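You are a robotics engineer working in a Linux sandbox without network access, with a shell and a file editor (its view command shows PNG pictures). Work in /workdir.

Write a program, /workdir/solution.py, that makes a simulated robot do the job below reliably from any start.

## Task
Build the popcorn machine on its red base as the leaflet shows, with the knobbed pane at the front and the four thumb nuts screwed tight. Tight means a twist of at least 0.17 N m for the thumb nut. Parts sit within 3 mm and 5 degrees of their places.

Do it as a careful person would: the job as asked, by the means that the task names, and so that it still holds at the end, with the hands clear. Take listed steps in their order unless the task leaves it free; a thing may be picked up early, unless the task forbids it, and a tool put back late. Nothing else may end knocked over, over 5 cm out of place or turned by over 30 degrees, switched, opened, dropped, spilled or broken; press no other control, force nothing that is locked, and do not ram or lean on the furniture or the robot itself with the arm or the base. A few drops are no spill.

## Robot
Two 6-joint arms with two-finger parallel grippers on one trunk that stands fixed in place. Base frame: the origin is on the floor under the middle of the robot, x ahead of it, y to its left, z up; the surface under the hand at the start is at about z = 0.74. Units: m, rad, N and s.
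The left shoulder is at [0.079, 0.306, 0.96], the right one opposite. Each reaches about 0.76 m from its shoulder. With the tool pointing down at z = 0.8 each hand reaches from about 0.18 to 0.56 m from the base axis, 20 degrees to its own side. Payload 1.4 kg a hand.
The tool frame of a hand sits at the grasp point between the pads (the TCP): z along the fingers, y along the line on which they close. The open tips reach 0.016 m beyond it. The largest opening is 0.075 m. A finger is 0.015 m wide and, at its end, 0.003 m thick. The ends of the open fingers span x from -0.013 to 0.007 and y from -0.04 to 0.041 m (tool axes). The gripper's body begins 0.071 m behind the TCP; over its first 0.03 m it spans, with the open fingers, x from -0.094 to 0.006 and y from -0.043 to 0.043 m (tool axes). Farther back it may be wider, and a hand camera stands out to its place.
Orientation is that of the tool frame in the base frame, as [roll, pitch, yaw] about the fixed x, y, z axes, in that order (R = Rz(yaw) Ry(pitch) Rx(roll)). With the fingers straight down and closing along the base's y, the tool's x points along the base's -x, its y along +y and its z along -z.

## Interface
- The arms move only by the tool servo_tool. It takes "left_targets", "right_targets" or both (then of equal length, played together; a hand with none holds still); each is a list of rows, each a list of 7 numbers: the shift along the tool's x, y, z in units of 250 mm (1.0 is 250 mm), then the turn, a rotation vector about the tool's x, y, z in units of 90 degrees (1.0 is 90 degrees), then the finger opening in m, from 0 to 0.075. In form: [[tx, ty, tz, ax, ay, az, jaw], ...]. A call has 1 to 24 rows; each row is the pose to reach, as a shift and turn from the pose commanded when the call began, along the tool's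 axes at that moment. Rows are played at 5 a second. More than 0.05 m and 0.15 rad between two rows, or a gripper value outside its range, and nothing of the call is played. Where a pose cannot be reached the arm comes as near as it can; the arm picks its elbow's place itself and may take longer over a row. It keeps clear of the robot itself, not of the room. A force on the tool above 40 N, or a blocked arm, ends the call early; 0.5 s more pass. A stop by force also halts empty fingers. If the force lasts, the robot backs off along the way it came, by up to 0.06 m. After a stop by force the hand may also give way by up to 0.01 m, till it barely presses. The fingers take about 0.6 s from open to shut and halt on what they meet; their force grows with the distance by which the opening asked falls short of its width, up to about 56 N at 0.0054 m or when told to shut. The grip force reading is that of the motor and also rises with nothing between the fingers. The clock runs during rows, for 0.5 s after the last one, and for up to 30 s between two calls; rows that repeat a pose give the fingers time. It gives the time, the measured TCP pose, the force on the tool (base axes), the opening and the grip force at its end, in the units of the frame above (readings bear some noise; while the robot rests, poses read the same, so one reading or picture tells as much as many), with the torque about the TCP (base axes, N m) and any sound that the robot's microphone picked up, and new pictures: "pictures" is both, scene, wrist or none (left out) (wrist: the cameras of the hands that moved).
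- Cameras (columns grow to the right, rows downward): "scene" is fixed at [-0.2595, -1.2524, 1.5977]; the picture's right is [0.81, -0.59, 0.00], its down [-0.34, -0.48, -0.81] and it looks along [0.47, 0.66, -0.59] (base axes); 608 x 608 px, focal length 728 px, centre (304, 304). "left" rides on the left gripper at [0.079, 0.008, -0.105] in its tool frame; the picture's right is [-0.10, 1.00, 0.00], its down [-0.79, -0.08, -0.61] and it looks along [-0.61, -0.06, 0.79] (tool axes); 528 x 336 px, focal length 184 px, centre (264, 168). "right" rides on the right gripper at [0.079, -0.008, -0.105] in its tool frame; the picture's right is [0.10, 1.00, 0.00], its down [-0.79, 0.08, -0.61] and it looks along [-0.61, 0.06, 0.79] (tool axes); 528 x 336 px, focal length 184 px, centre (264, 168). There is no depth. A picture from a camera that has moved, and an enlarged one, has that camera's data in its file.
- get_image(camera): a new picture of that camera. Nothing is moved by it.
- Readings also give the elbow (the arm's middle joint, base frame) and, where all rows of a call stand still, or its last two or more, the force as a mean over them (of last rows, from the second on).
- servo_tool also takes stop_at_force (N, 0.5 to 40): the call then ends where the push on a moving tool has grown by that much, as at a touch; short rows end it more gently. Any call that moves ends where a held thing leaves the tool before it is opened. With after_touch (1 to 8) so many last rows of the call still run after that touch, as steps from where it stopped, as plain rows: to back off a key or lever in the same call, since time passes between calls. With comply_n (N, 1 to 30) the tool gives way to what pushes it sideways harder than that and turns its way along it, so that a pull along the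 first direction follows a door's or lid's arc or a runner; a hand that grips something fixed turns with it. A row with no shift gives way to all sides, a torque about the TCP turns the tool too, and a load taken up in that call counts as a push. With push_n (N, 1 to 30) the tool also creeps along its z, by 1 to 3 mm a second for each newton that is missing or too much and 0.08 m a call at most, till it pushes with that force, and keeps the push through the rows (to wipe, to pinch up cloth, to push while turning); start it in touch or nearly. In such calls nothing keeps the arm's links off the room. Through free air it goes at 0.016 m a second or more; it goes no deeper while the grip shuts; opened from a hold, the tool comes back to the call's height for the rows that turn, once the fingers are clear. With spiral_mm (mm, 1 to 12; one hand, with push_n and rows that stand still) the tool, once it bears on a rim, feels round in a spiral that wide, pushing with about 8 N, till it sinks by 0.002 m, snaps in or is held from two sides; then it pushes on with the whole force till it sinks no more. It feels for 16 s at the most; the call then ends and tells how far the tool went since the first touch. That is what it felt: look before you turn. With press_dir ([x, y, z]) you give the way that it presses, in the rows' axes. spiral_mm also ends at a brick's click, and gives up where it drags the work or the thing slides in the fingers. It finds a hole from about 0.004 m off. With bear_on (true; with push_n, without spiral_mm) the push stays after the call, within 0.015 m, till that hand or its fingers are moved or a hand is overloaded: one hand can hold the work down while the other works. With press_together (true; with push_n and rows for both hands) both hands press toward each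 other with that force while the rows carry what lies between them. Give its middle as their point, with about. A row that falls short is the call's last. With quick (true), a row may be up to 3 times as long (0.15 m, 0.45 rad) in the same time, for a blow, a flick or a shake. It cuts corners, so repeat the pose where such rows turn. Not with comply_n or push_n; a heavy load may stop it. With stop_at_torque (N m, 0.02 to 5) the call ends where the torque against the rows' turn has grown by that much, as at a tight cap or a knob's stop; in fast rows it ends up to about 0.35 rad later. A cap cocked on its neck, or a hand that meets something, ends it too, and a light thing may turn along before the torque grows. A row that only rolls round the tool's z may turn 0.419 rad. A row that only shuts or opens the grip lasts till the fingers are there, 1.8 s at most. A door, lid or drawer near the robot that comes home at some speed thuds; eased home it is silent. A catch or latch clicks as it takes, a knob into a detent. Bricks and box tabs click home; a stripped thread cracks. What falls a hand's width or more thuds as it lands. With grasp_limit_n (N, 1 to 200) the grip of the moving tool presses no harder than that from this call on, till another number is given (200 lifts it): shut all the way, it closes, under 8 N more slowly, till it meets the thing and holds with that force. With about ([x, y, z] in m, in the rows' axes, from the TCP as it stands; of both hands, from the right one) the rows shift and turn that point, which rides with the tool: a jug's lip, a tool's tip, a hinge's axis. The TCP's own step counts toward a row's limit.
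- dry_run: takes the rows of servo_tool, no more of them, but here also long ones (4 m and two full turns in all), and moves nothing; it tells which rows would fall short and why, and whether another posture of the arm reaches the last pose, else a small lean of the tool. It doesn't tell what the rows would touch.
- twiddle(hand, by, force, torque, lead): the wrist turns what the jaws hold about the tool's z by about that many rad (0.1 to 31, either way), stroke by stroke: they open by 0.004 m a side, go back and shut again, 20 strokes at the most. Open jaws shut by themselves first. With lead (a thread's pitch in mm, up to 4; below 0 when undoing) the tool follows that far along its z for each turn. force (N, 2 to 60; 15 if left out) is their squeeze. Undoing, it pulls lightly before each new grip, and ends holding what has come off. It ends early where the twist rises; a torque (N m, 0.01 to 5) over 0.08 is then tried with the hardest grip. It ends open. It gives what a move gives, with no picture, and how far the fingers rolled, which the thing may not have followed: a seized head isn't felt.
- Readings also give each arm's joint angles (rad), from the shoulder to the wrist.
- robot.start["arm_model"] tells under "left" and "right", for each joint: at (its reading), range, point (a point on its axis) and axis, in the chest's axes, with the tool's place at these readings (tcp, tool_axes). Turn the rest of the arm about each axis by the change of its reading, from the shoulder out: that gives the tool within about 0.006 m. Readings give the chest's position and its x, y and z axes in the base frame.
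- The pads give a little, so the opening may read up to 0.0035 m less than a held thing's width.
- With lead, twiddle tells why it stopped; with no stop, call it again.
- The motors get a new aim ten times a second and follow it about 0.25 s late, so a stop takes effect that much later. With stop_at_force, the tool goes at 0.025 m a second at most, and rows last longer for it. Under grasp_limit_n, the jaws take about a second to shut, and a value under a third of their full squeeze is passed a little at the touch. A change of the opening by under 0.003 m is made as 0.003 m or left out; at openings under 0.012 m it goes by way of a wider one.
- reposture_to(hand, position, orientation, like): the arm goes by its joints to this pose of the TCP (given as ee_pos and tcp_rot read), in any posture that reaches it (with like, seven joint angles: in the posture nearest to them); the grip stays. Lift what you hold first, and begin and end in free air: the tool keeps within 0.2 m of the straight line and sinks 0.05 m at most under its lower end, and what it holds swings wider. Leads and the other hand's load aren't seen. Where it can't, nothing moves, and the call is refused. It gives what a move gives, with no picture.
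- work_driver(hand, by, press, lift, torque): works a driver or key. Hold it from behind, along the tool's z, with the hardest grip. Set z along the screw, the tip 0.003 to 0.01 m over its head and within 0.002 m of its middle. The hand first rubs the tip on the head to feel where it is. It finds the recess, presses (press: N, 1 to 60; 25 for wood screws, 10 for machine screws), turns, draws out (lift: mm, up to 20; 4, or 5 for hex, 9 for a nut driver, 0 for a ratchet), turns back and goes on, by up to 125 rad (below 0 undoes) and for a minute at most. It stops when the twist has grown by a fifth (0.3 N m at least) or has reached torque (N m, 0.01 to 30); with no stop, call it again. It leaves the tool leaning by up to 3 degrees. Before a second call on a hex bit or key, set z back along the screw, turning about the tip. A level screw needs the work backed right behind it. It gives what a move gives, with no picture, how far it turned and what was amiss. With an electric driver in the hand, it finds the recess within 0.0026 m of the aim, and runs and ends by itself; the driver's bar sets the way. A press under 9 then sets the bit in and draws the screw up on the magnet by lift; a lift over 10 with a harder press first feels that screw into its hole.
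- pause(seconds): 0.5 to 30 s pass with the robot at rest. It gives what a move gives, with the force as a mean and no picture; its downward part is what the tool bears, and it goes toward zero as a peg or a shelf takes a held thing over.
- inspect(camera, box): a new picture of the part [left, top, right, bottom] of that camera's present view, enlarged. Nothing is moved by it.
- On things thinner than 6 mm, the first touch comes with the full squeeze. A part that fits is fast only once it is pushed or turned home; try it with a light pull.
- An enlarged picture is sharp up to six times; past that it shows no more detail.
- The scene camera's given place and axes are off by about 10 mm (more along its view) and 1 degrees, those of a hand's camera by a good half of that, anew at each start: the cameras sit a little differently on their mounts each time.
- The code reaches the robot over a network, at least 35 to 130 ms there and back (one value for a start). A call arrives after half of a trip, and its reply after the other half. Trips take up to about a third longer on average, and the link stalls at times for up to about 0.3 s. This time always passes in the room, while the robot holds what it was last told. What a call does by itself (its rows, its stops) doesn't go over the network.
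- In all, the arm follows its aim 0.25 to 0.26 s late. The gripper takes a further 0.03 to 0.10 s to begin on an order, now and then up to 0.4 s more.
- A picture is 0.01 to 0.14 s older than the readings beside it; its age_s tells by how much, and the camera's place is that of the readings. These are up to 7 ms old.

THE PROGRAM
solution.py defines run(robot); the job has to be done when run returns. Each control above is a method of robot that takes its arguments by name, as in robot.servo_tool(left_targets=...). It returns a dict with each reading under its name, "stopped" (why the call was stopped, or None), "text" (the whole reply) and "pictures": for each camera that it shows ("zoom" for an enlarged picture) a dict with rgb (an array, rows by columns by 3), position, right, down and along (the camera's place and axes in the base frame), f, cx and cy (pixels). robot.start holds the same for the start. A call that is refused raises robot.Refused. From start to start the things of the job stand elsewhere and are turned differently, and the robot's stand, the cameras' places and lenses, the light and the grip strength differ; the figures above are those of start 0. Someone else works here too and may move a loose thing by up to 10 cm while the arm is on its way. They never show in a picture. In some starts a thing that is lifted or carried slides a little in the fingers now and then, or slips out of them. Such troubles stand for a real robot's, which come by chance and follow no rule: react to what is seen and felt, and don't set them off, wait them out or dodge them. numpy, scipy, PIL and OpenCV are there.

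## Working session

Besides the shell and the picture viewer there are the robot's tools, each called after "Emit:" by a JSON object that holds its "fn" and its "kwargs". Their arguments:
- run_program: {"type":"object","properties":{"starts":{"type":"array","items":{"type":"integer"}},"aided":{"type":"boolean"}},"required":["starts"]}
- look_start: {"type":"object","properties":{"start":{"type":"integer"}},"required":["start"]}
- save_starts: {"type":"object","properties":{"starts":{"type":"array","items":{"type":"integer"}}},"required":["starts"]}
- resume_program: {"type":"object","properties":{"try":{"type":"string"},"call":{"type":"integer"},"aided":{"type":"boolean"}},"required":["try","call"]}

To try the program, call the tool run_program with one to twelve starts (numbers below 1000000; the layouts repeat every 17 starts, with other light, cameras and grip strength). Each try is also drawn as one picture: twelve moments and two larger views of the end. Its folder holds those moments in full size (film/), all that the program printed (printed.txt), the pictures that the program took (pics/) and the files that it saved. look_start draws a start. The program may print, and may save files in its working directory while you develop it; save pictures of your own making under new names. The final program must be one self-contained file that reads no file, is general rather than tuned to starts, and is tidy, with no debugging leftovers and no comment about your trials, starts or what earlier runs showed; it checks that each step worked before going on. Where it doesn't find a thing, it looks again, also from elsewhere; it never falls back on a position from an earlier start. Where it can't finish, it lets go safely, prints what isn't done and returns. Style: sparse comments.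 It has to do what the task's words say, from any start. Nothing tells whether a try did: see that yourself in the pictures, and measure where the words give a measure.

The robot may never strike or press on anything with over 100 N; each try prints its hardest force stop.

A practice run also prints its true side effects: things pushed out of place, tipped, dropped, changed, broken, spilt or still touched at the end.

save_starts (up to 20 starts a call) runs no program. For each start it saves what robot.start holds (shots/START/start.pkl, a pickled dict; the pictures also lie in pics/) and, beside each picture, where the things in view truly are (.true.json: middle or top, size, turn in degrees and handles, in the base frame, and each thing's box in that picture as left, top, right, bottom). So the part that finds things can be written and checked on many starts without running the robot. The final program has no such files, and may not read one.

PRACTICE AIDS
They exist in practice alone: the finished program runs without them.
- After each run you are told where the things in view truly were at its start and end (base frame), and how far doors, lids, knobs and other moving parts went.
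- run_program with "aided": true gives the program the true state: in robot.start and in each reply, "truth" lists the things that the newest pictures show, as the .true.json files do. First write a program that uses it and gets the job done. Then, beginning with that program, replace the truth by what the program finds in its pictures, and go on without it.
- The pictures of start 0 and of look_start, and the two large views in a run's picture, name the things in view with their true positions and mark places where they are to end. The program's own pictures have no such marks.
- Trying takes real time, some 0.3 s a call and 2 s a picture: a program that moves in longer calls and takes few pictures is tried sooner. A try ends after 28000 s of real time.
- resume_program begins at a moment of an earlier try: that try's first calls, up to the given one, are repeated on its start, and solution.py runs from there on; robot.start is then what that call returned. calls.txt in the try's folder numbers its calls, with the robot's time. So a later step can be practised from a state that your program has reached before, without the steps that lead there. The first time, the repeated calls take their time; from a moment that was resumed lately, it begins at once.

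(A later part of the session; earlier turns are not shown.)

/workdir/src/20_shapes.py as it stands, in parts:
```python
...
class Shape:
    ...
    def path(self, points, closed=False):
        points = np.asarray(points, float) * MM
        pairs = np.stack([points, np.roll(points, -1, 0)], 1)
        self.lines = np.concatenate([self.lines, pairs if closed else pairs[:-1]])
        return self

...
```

View /workdir/runs/043_start115/film.png

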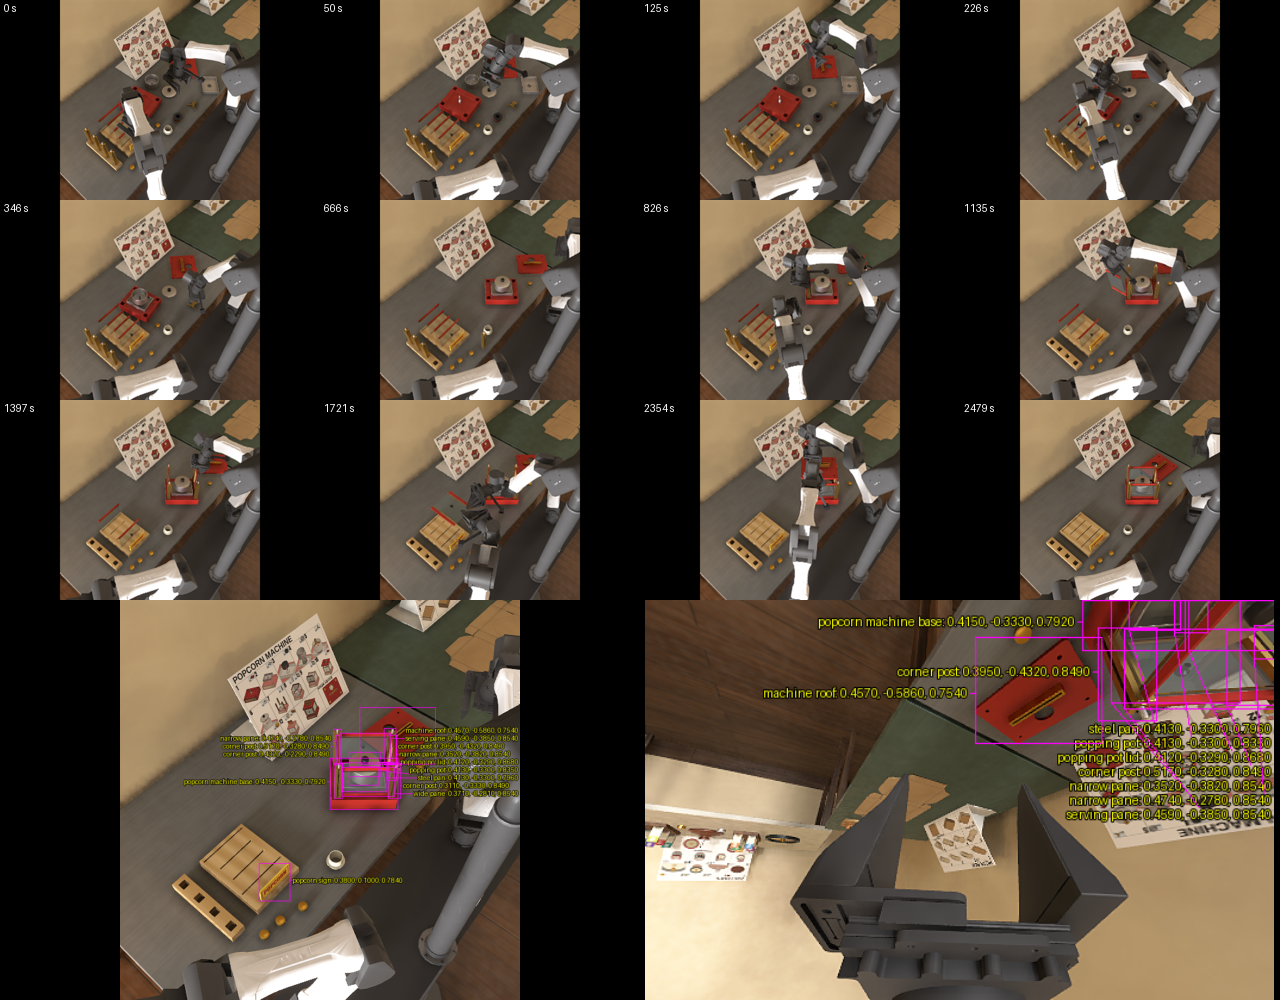

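View /workdir/runs/043_start112/film.png

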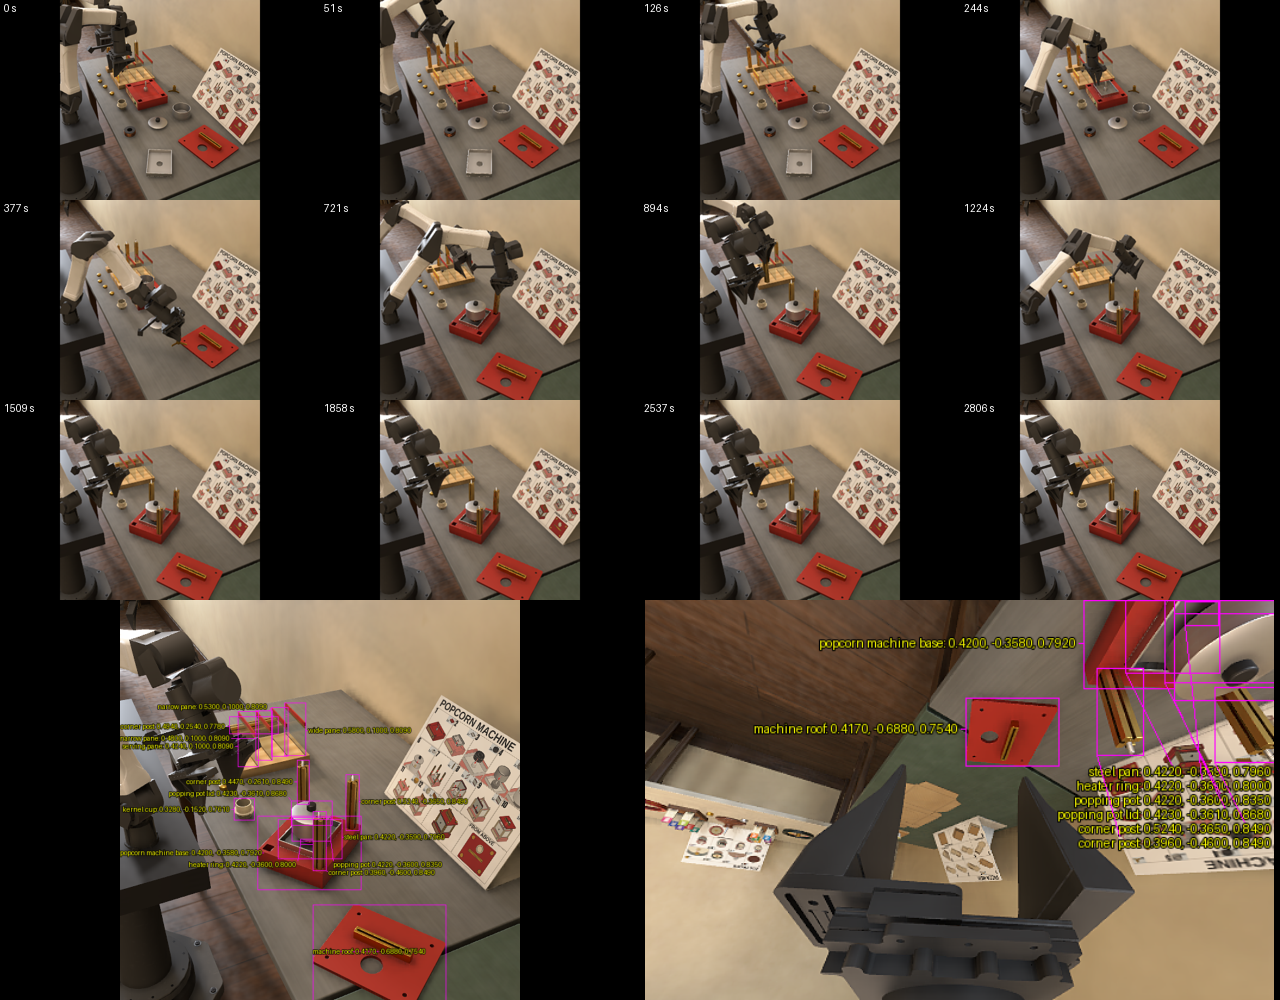

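```bash
cd /workdir && cat dev/p.py; awk '{t=$2; if (t>1280 && t<1480) printf "%s %s %s; ", $1,$2,substr($4,1,3)}' runs/043_start112/calls.txt; echo; awk '{t=$2; if (t>2000) printf "%s %s %s; ", $1,$2,substr($4,1,3)}' runs/043_start115/calls.txt; grep -n "def post_rack" -A10 src/20_shapes.py; grep -n "def post_shape" -A14 src/20_shapes.py;  grep -n "def pane_rack" -A10 src/20_shapes.py
```

```text
# montage of a run's pictures: python dev/p.py RUN from to [step] [cols]
import sys,glob,cv2,numpy as np,os
run,a,b=sys.argv[1],int(sys.argv[2]),int(sys.argv[3]);step=int(sys.argv[4]) if len(sys.argv)>4 else 1;cols=int(sys.argv[5]) if len(sys.argv)>5 else 4
t={int(l.split()[0]):l.split()[1] for l in open('/workdir/runs/%s/calls.txt'%run)}
fs=sorted((int(os.path.basename(f).split('_')[0]),f) for f in glob.glob('/workdir/runs/%s/pics/*.png'%run))
fs=[x for x in fs if a<=x[0]<=b][::step];W=1560//cols;H=W*336//528;ims=[]
for k,f in fs:
    im=cv2.resize(cv2.imread(f),(W,H),interpolation=cv2.INTER_AREA);cv2.putText(im,'%d %ss'%(k,t.get(k-1,'')),(3,16),0,.55,(0,255,255),2);ims.append(im)
ims+=[0*ims[0]]*(-len(ims)%cols)
cv2.imwrite('/workdir/tmp/x.png',np.vstack([np.hstack(ims[i:i+cols]) for i in range(0,len(ims),cols)]));print(len(fs))
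869 1280.1 rep; 870 1281.9 ser; 871 1282.0 ins; 872 1282.2 ins; 873 1283.0 rep; 874 1285.3 ser; 875 1285.4 ins; 876 1285.5 ins; 877 1286.4 rep; 878 1288.2 ser; 879 1288.3 ins; 880 1288.5 ins; 881 1289.3 rep; 882 1293.0 ser; 883 1298.0 rep; 884 1300.9 ser; 885 1301.0 ins; 886 1301.2 ins; 887 1302.0 rep; 888 1303.8 ser; 889 1304.0 ins; 890 1304.1 ins; 891 1305.0 rep; 892 1307.4 ser; 893 1307.5 ins; 894 1307.8 ins; 895 1308.7 rep; 896 1310.5 ser; 897 1310.6 ins; 898 1310.8 ins; 899 1311.6 rep; 900 1315.5 ser; 901 1316.3 rep; 902 1318.6 ser; 903 1318.8 ins; 904 1318.9 ins; 905 1319.8 rep; 906 1321.6 ser; 907 1321.7 ins; 908 1321.8 ins; 909 1322.7 rep; 910 1325.0 ser; 911 1325.1 ins; 912 1325.2 ins; 913 1326.1 rep; 914 1327.9 ser; 915 1328.0 ins; 916 1328.2 ins; 917 1329.0 rep; 918 1331.3 ser; 919 1331.4 ins; 920 1331.5 ins; 921 1332.4 rep; 922 1334.2 ser; 923 1334.3 ins; 924 1334.5 ins; 925 1335.3 rep; 926 1339.2 ser; 927 1346.5 rep; 928 1350.3 ser; 929 1350.5 ins; 930 1350.6 ins; 931 1351.9 rep; 932 1355.7 ser; 933 1356.7 rep; 934 1362.1 ser; 935 1363.8 ser; 936 1363.9 ins; 937 1364.0 ins; 938 1365.3 rep; 939 1370.8 ser; 940 1372.4 ser; 941 1376.2 rep; 942 1381.7 ser; 943 1383.4 ser; 944 1383.5 ins; 945 1386.7 rep; 946 1392.2 ser; 947 1393.4 ser; 948 1397.1 rep; 949 1402.7 ser; 950 1404.1 ser; 951 1404.2 ins; 952 1407.6 rep; 953 1413.1 ser; 954 1414.2 ser; 955 1415.0 rep; 956 1418.1 ser; 957 1418.2 ins; 958 1418.3 ins; 959 1419.2 rep; 960 1421.0 ser; 961 1421.1 ins; 962 1421.3 ins; 963 1422.1 rep; 964 1424.6 ser; 965 1424.7 ins; 966 1424.8 ins; 967 1425.7 rep; 968 1427.5 ser; 969 1427.7 ins; 970 1427.8 ins; 971 1428.7 rep; 972 1432.7 ser; 973 1433.5 rep; 974 1435.6 ser; 975 1435.7 ins; 976 1435.8 ins; 977 1436.7 rep; 978 1438.5 ser; 979 1438.7 ins; 980 1438.8 ins; 981 1439.7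 rep; 982 1441.9 ser; 983 1442.0 ins; 984 1442.2 ins; 985 1443.0 rep; 986 1444.8 ser; 987 1445.0 ins; 988 1445.1 ins; 989 1446.0 rep; 990 1448.2 ser; 991 1448.3 ins; 992 1448.5 ins; 993 1449.3 rep; 994 1451.2 ser; 995 1451.3 ins; 996 1451.4 ins; 997 1452.3 rep; 998 1455.9 ser; 999 1461.5 rep; 1000 1464.3 ser; 1001 1464.4 ins; 1002 1464.6 ins; 1003 1465.4 rep; 1004 1467.3 ser; 1005 1467.4 ins; 1006 1467.5 ins; 1007 1468.4 rep; 1008 1470.8 ser; 1009 1470.9 ins; 1010 1471.1 ins; 1011 1471.9 rep; 1012 1473.8 ser; 1013 1473.9 ins; 1014 1474.0 ins; 1015 1474.9 rep; 1016 1478.7 ser; 1017 1479.6 rep; 
1312 2000.5 ser; 1313 2001.5 ser; 1314 2001.6 ins; 1315 2001.7 ins; 1316 2002.2 ins; 1317 2002.3 ins; 1318 2005.3 ser; 1319 2005.4 ins; 1320 2005.5 ins; 1321 2006.0 ins; 1322 2006.2 ins; 1323 2009.4 ser; 1324 2013.3 ser; 1325 2017.1 ser; 1326 2020.9 ser; 1327 2024.7 ser; 1328 2028.5 ser; 1329 2030.2 ser; 1330 2031.2 ser; 1331 2031.3 ins; 1332 2031.4 ins; 1333 2031.9 ins; 1334 2032.0 ins; 1335 2034.9 ser; 1336 2035.0 ins; 1337 2035.1 ins; 1338 2035.7 ins; 1339 2035.8 ins; 1340 2039.4 ser; 1341 2040.4 ser; 1342 2041.4 ser; 1343 2041.5 ins; 1344 2041.7 ins; 1345 2042.2 ins; 1346 2042.3 ins; 1347 2045.6 ser; 1348 2046.6 ser; 1349 2047.6 ser; 1350 2047.7 ins; 1351 2047.8 ins; 1352 2048.4 ins; 1353 2048.5 ins; 1354 2051.8 ser; 1355 2055.6 ser; 1356 2059.4 ser; 1357 2063.3 ser; 1358 2067.1 ser; 1359 2070.9 ser; 1360 2072.6 ser; 1361 2073.8 ser; 1362 2074.8 ser; 1363 2075.8 ser; 1364 2075.9 ins; 1365 2076.1 ins; 1366 2076.6 ins; 1367 2076.7 ins; 1368 2079.7 ser; 1369 2079.8 ins; 1370 2079.9 ins; 1371 2080.4 ins; 1372 2080.6 ins; 1373 2083.3 ser; 1374 2083.4 ins; 1375 2083.5 ins; 1376 2084.1 ins; 1377 2084.2 ins; 1378 2087.5 ser; 1379 2091.3 ser; 1380 2095.2 ser; 1381 2099.0 ser; 1382 2102.8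 ser; 1383 2106.6 ser; 1384 2108.3 ser; 1385 2109.7 ser; 1386 2111.1 ser; 1387 2112.6 ser; 1388 2114.0 ser; 1389 2115.4 ser; 1390 2117.0 ser; 1391 2117.9 rep; 1392 2123.3 ser; 1393 2124.7 ser; 1394 2127.2 ser; 1395 2128.6 rep; 1396 2134.0 ser; 1397 2135.6 ser; 1398 2135.8 ins; 1399 2136.7 rep; 1400 2138.2 ser; 1401 2139.4 ser; 1402 2140.6 ser; 1403 2142.2 ser; 1404 2143.7 ser; 1405 2145.2 ser; 1406 2146.7 ser; 1407 2148.2 ser; 1408 2149.7 ser; 1409 2150.6 rep; 1410 2156.0 ser; 1411 2157.6 ser; 1412 2160.1 ser; 1413 2161.3 rep; 1414 2166.8 ser; 1415 2168.4 ser; 1416 2168.5 ins; 1417 2170.1 rep; 1418 2171.4 ser; 1419 2172.6 ser; 1420 2173.8 ser; 1421 2175.0 ser; 1422 2176.7 ser; 1423 2178.1 ser; 1424 2179.5 ser; 1425 2180.9 ser; 1426 2182.5 ser; 1427 2184.0 ser; 1428 2184.9 rep; 1429 2190.3 ser; 1430 2191.9 ser; 1431 2194.9 ser; 1432 2196.2 rep; 1433 2201.6 ser; 1434 2203.2 ser; 1435 2203.3 ins; 1436 2204.3 rep; 1437 2205.5 ser; 1438 2206.8 ser; 1439 2208.0 ser; 1440 2209.4 ser; 1441 2210.9 ser; 1442 2212.4 ser; 1443 2213.8 ser; 1444 2215.3 ser; 1445 2216.8 ser; 1446 2217.6 rep; 1447 2223.1 ser; 1448 2224.8 ser; 1449 2227.3 ser; 1450 2228.4 rep; 1451 2233.9 ser; 1452 2235.5 ser; 1453 2235.6 ins; 1454 2236.6 rep; 1455 2237.9 ser; 1456 2239.2 ser; 1457 2240.4 ser; 1458 2241.7 ser; 1459 2243.3 ser; 1460 2244.7 ser; 1461 2246.1 ser; 1462 2247.7 ser; 1463 2249.2 ser; 1464 2250.6 ser; 1465 2251.5 rep; 1466 2256.9 ser; 1467 2258.5 ser; 1468 2261.4 ser; 1469 2262.7 rep; 1470 2268.2 ser; 1471 2269.6 ser; 1472 2269.7 ins; 1473 2270.7 rep; 1474 2271.9 ser; 1475 2273.2 ser; 1476 2274.4 ser; 1477 2275.7 ser; 1478 2277.3 ser; 1479 2278.8 ser; 1480 2280.2 ser; 1481 2281.6 ser; 1482 2283.1 ser; 1483 2284.8 ser; 1484 2285.7 rep; 1485 2291.1 ser; 1486 2292.5 ser; 1487 2298.5 ser; 1488 2299.7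 ser; 1489 2301.0 rep; 1490 2306.6 ser; 1491 2308.2 ser; 1492 2308.3 ins; 1493 2309.3 rep; 1494 2310.6 ser; 1495 2311.8 ser; 1496 2313.0 ser; 1497 2314.2 ser; 1498 2315.9 ser; 1499 2317.3 ser; 1500 2318.7 ser; 1501 2320.2 ser; 1502 2321.7 ser; 1503 2323.3 ser; 1504 2324.2 rep; 1505 2329.7 ser; 1506 2331.3 ser; 1507 2335.5 ser; 1508 2336.8 rep; 1509 2342.2 ser; 1510 2343.6 ser; 1511 2343.8 ins; 1512 2344.7 rep; 1513 2345.9 ser; 1514 2347.2 ser; 1515 2348.4 ser; 1516 2349.8 ser; 1517 2351.3 ser; 1518 2352.7 ser; 1519 2354.1 ser; 1520 2355.6 ser; 1521 2357.0 ser; 1522 2357.8 rep; 1523 2363.3 ser; 1524 2364.7 ser; 1525 2367.2 ser; 1526 2368.4 rep; 1527 2373.9 ser; 1528 2375.5 ser; 1529 2375.6 ins; 1530 2376.6 rep; 1531 2377.8 ser; 1532 2379.0 ser; 1533 2380.2 ser; 1534 2381.3 ser; 1535 2382.7 ser; 1536 2384.1 ser; 1537 2385.6 ser; 1538 2387.0 ser; 1539 2388.4 ser; 1540 2389.8 ser; 1541 2390.7 rep; 1542 2396.1 ser; 1543 2397.8 ser; 1544 2400.7 ser; 1545 2401.9 rep; 1546 2407.3 ser; 1547 2408.8 ser; 1548 2408.9 ins; 1549 2409.8 rep; 1550 2411.2 ser; 1551 2412.4 ser; 1552 2413.8 ser; 1553 2415.0 ser; 1554 2416.6 ser; 1555 2418.1 ser; 1556 2419.5 ser; 1557 2420.9 ser; 1558 2422.3 ser; 1559 2423.8 ser; 1560 2424.6 rep; 1561 2430.0 ser; 1562 2431.5 ser; 1563 2434.4 ser; 1564 2435.6 rep; 1565 2441.0 ser; 1566 2442.5 ser; 1567 2442.6 ins; 1568 2443.6 rep; 1569 2444.8 ser; 1570 2446.0 ser; 1571 2447.2 ser; 1572 2448.4 ser; 1573 2449.3 rep; 1574 2454.7 ser; 1575 2456.2 ser; 1576 2461.9 ser; 1577 2464.4 ser; 1578 2465.3 rep; 1579 2466.9 ser; 1580 2468.3 ser; 1581 2471.2 ser; 1582 2472.1 rep; 1583 2475.2 ser; 1584 2475.3 ins; 1585 2475.4 ins; 1586 2476.4 rep; 1587 2479.4 ser; 220:def post_rack():
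221-    return Shape(PI).box(44, 230, 0, 26)
222-
223-
224-def finger_edges(jaw):
225-    shape = Shape()
226-    outer = [(5.5, 0, 16), (5.5, 1.1, 16), (7, 1.9, 13.5), (7, 3.46, 3), (7, 4.98, -5), (7, 5.74, -12), (7, 12, -28), (7, 19, -45)]
227-    inner = [(-6.7, 0, 16), (-18.65, 0, 3), (-29.3, 0.7, -8), (-45.3, 1.75, -25)]
228-    for way in (-1, 1):
229-        for points in [outer] + [inner] * (jaw > 0.015):
230-            shape.path(((np.array(points) + Y * jaw / 2 / MM) * (1, way, 1)) @ turn(1, 0.0235) + (1.0, 0, -0.3))
167:def post_shape(a=20, h=157, groove=4.3, deep=5, top=174, stud=6):
168-    face = Shape()
169-    edge = [(a / 2, groove / 2), (a / 2, a / 2), (groove / 2, a / 2)]
170-    for x, y in edge:
171-        face.path([(x, y, 0), (x, y, h)])
172-    face.path([(*p, h) for p in [(a / 2 - deep, groove / 2)] + edge + [(groove / 2, a / 2 - deep)]])
173-    face.path([(*p, 0) for p in edge]).paint('gold', grid([a / 2], (-6, 6), (60, 100, 140)).T)
174-    shape = Shape(PI / 2).block(a, a, 0, h).block(stud, stud, h, top, opaque=False).outline(stud, h, stud, top - 2).ring(stud - 2, top)
175-    for k in range(4):
176-        shape.add(face, upright((0, 0, 0), k * PI / 2))
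177-    return shape.paint('gold', circle(18, h, 4) @ turn(2, PI / 4))
178-
179-
180-def stud_shape(d=5.9, z=7.4, tip=3.9, h=9):
181-    shape = Shape().cone(d, -1, d, z).cone(d, z, tip, h).ring(tip, h)
216:def pane_rack():
217-    return Shape(2 * PI).box(165, 232, 0, 27, (0, 97))
218-
219-
220-def post_rack():
221-    return Shape(PI).box(44, 230, 0, 26)
222-
223-
224-def finger_edges(jaw):
225-    shape = Shape()
226-    outer = [(5.5, 0, 16), (5.5, 1.1, 16), (7, 1.9, 13.5), (7, 3.46, 3), (7, 4.98, -5), (7, 5.74, -12), (7, 12, -28), (7, 19, -45)]
```

```bash
cd /workdir && cat > dev/n.py <<'E'
# picture numbers vs. call numbers: python dev/n.py RUN t0 t1
import sys,glob,os
run,a,b=sys.argv[1],float(sys.argv[2]),float(sys.argv[3])
calls=[l.split() for l in open('/workdir/runs/%s/calls.txt'%run) if 'inspect' in l]
fs=sorted(int(os.path.basename(f).split('_')[0]) for f in glob.glob('/workdir/runs/%s/pics/*_zoom.json'%run))
print(len(calls),len(fs),' '.join('%d:%s'%(k,c[1]) for k,c in zip(fs,calls) if a<=float(c[1])<=b))
E
python dev/n.py 043_start115 1900 2200;  python dev/n.py 043_start112 1150 1300; awk '{t=$2; if (t>1900 && t<2001) printf "%s %s %s; ", $1,$2,substr($4,1,3)}' runs/043_start115/calls.txt; cat src/79_screwing.py | head -60; grep -n "def bear\|def on_stud" -r src
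```

```text
514 514 1316:1902.6 1317:1902.7 1318:1903.2 1319:1903.3 1330:1929.7 1331:1929.8 1332:1930.3 1333:1930.5 1346:1956.0 1350:1959.3 1351:1959.4 1352:1959.9 1353:1960.1 1357:1965.2 1358:1965.3 1359:1965.8 1360:1966.0 1362:1968.8 1363:1969.0 1364:1969.5 1365:1969.6 1376:1997.2 1377:1997.3 1378:1997.9 1379:1998.0 1382:2001.6 1383:2001.7 1384:2002.2 1385:2002.3 1387:2005.4 1388:2005.5 1389:2006.0 1390:2006.2 1400:2031.3 1401:2031.4 1402:2031.9 1403:2032.0 1405:2035.0 1406:2035.1 1407:2035.7 1408:2035.8 1412:2041.5 1413:2041.7 1414:2042.2 1415:2042.3 1419:2047.7 1420:2047.8 1421:2048.4 1422:2048.5 1433:2075.9 1434:2076.1 1435:2076.6 1436:2076.7 1438:2079.8 1439:2079.9 1440:2080.4 1441:2080.6 1443:2083.4 1444:2083.5 1445:2084.1 1446:2084.2 1468:2135.8 1486:2168.5
751 751 843:1155.2 844:1155.4 847:1158.2 848:1158.3 852:1161.5 853:1161.7 856:1164.5 857:1164.6 860:1167.9 861:1168.0 864:1170.8 865:1170.9 870:1186.6 871:1186.7 877:1199.8 878:1200.0 885:1220.0 893:1241.5 899:1255.2 900:1255.3 903:1258.2 904:1258.3 907:1261.8 908:1261.9 911:1264.7 912:1264.8 917:1272.8 918:1272.9 921:1275.7 922:1275.8 925:1279.1 926:1279.2 929:1282.0 930:1282.2 933:1285.4 934:1285.5 937:1288.3 938:1288.5
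1248 1902.4 ser; 1249 1902.6 ins; 1250 1902.7 ins; 1251 1903.2 ins; 1252 1903.3 ins; 1253 1906.7 ser; 1254 1910.5 ser; 1255 1914.3 ser; 1256 1918.2 ser; 1257 1922.0 ser; 1258 1925.8 ser; 1259 1927.4 ser; 1260 1928.5 ser; 1261 1929.6 ser; 1262 1929.7 ins; 1263 1929.8 ins; 1264 1930.3 ins; 1265 1930.5 ins; 1266 1933.8 ser; 1267 1935.1 ser; 1268 1936.3 ser; 1269 1937.3 ser; 1270 1938.7 ser; 1271 1939.8 rep; 1272 1945.2 ser; 1273 1946.5 ser; 1274 1947.7 ser; 1275 1949.0 rep; 1276 1954.4 ser; 1277 1955.8 ser; 1278 1956.0 ins; 1279 1956.9 rep; 1280 1958.2 ser; 1281 1959.2 ser; 1282 1959.3 ins; 1283 1959.4 ins; 1284 1959.9 ins; 1285 1960.1 ins; 1286 1963.1 ser; 1287 1964.1 ser; 1288 1965.1 ser; 1289 1965.2 ins; 1290 1965.3 ins; 1291 1965.8 ins; 1292 1966.0 ins; 1293 1968.7 ser; 1294 1968.8 ins; 1295 1969.0 ins; 1296 1969.5 ins; 1297 1969.6 ins; 1298 1973.1 ser; 1299 1977.0 ser; 1300 1980.8 ser; 1301 1984.6 ser; 1302 1988.5 ser; 1303 1992.3 ser; 1304 1993.9 ser; 1305 1995.1 ser; 1306 1996.1 ser; 1307 1997.1 ser; 1308 1997.2 ins; 1309 1997.3 ins; 1310 1997.9 ins; 1311 1998.0 ins; 1312 2000.5 ser; 

# ---------------------------------------------------------------- the thumb nuts

TIGHT = 0.32
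WRIST_FRICTION = 0.11
NUT_OPENING = 0.037
RUN_DOWN = 4.5


class Screwing(Fitting):
    """Starts the thumb nuts on their studs and tightens them."""

    def stroke(self, goal, tilt):
        """The longest run of tool poses, at this tilt, that turns a nut at this goal clockwise."""
        place, arm = (self.base.pose() @ goal)[:3, 3], self.right
        tools = astride(place + 0.0205 * Z, bearing(arm, place) - degrees(-150, 150, 7.5), np.full(41, tilt))
        free = self.effort(arm, up(np.array([0, 0.03]))[None] @ tools[:, None]) < 1.0
        free[free] = np.isfinite(self.crowding(arm, up(0.002) @ tools[free][:, None], NUT_OPENING, self.named('nut')))
        return max((tools[i:j] for i, j in np.flatnonzero(np.diff(np.r_[0, free, 0])).reshape(-1, 2)), key=len, default=tools[:0])[:24]

    def stroke_costs(self, goal):
        """For each grip on a nut, how short a stroke it allows."""
        lengths = np.array([len(self.stroke(goal, tilt)) for tilt in TILTS])
        log('strokes', lengths)
        costs = np.where(lengths > 6, 1.2 * (1 - lengths / max(lengths.max(), 1)) + 0.5 * (TILTS > 0.65), np.inf)
        return np.resize(costs, len(KINDS['nut'].grips))

    def on_stud(self, height):
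        self.sight(self.right.held)
        offset = diff(self.where(), self.mates[-1].local)
        log('  PROBE', offset[:3] * 1000)
        return norm(offset[:2]) < 0.003 and offset[2] < height

    def start_nut(self, goal, depth):
        """Set the held nut on its stud and give it a first turn."""
        arm, nut, stud = self.right, self.right.held, self.mates[-1]
        tools = self.stroke(goal, np.arccos(-nut.grip[2, 2]) * -np.sign(nut.grip[2, 0]))
        if len(tools) < 5:
            raise Trouble('there is no room to turn the nut')
        poses = goal @ spun(yaw_of(inv(self.base.pose() @ goal) @ tools @ inv(nut.grip)))
        self.approach(up(depth) @ poses[0], depth)
        for _ in range(5):
            over = self.hover(up(depth + 0.003) @ poses[0], tolerance=0.0015)
            self.settle(up(stud.local[2, 3] + depth - over[2, 3]) @ over, 0.0015)
            if self.on_stud(depth - 0.001):
                break
            self.bear(between(self.where(), up(0.002) @ over, 4))
            if self.on_stud(depth + 0.0005):
                break
        else:
            raise Trouble('the nut missed its stud')
        poses = up(-0.001) @ pose(self.where()[:3, 3] - goal[:3, 3]) @ poses
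        self.rest(self.left)
        arm.grip(0, 2, grasp_limit_n=15)
        self.bear(poses, -2.5 * Z)
        log('  nut turned', diff(self.where(), goal)[:3] * 1000, arm.torque)
        self.let_go(arm, self.base)
        nut.turns = len(poses) / 48

src/79_screwing.py:29:    def on_stud(self, height):
src/70_scene.py:9:def bearing(arm, point):
src/78_assembly.py:24:    def bear(self, poses, force=0 * Z, at=0 * Z):
```

```bash
cd /workdir && python dev/n.py 043_start115 1800 1902; python dev/p.py 043_start115 1316 1333 1 4; cp tmp/x.png tmp/y.png; python dev/p.py 043_start115 1433 1600 1 4
```

```text
514 514 1249:1815.4 1250:1815.5 1251:1815.8 1252:1816.0 1254:1818.2 1255:1818.4 1256:1818.7 1257:1818.9 1259:1821.2 1260:1821.3 1261:1821.7 1262:1821.8 1264:1824.0 1265:1824.1 1266:1824.5 1267:1824.6 1276:1841.9 1277:1842.0 1278:1843.5 1279:1843.6 1287:1862.4 1289:1864.2 1296:1873.2 1302:1890.8 1306:1894.2 1307:1894.3 1308:1894.8 1309:1895.0 1311:1898.7 1312:1898.8 1313:1899.4 1314:1899.5
8
19
```

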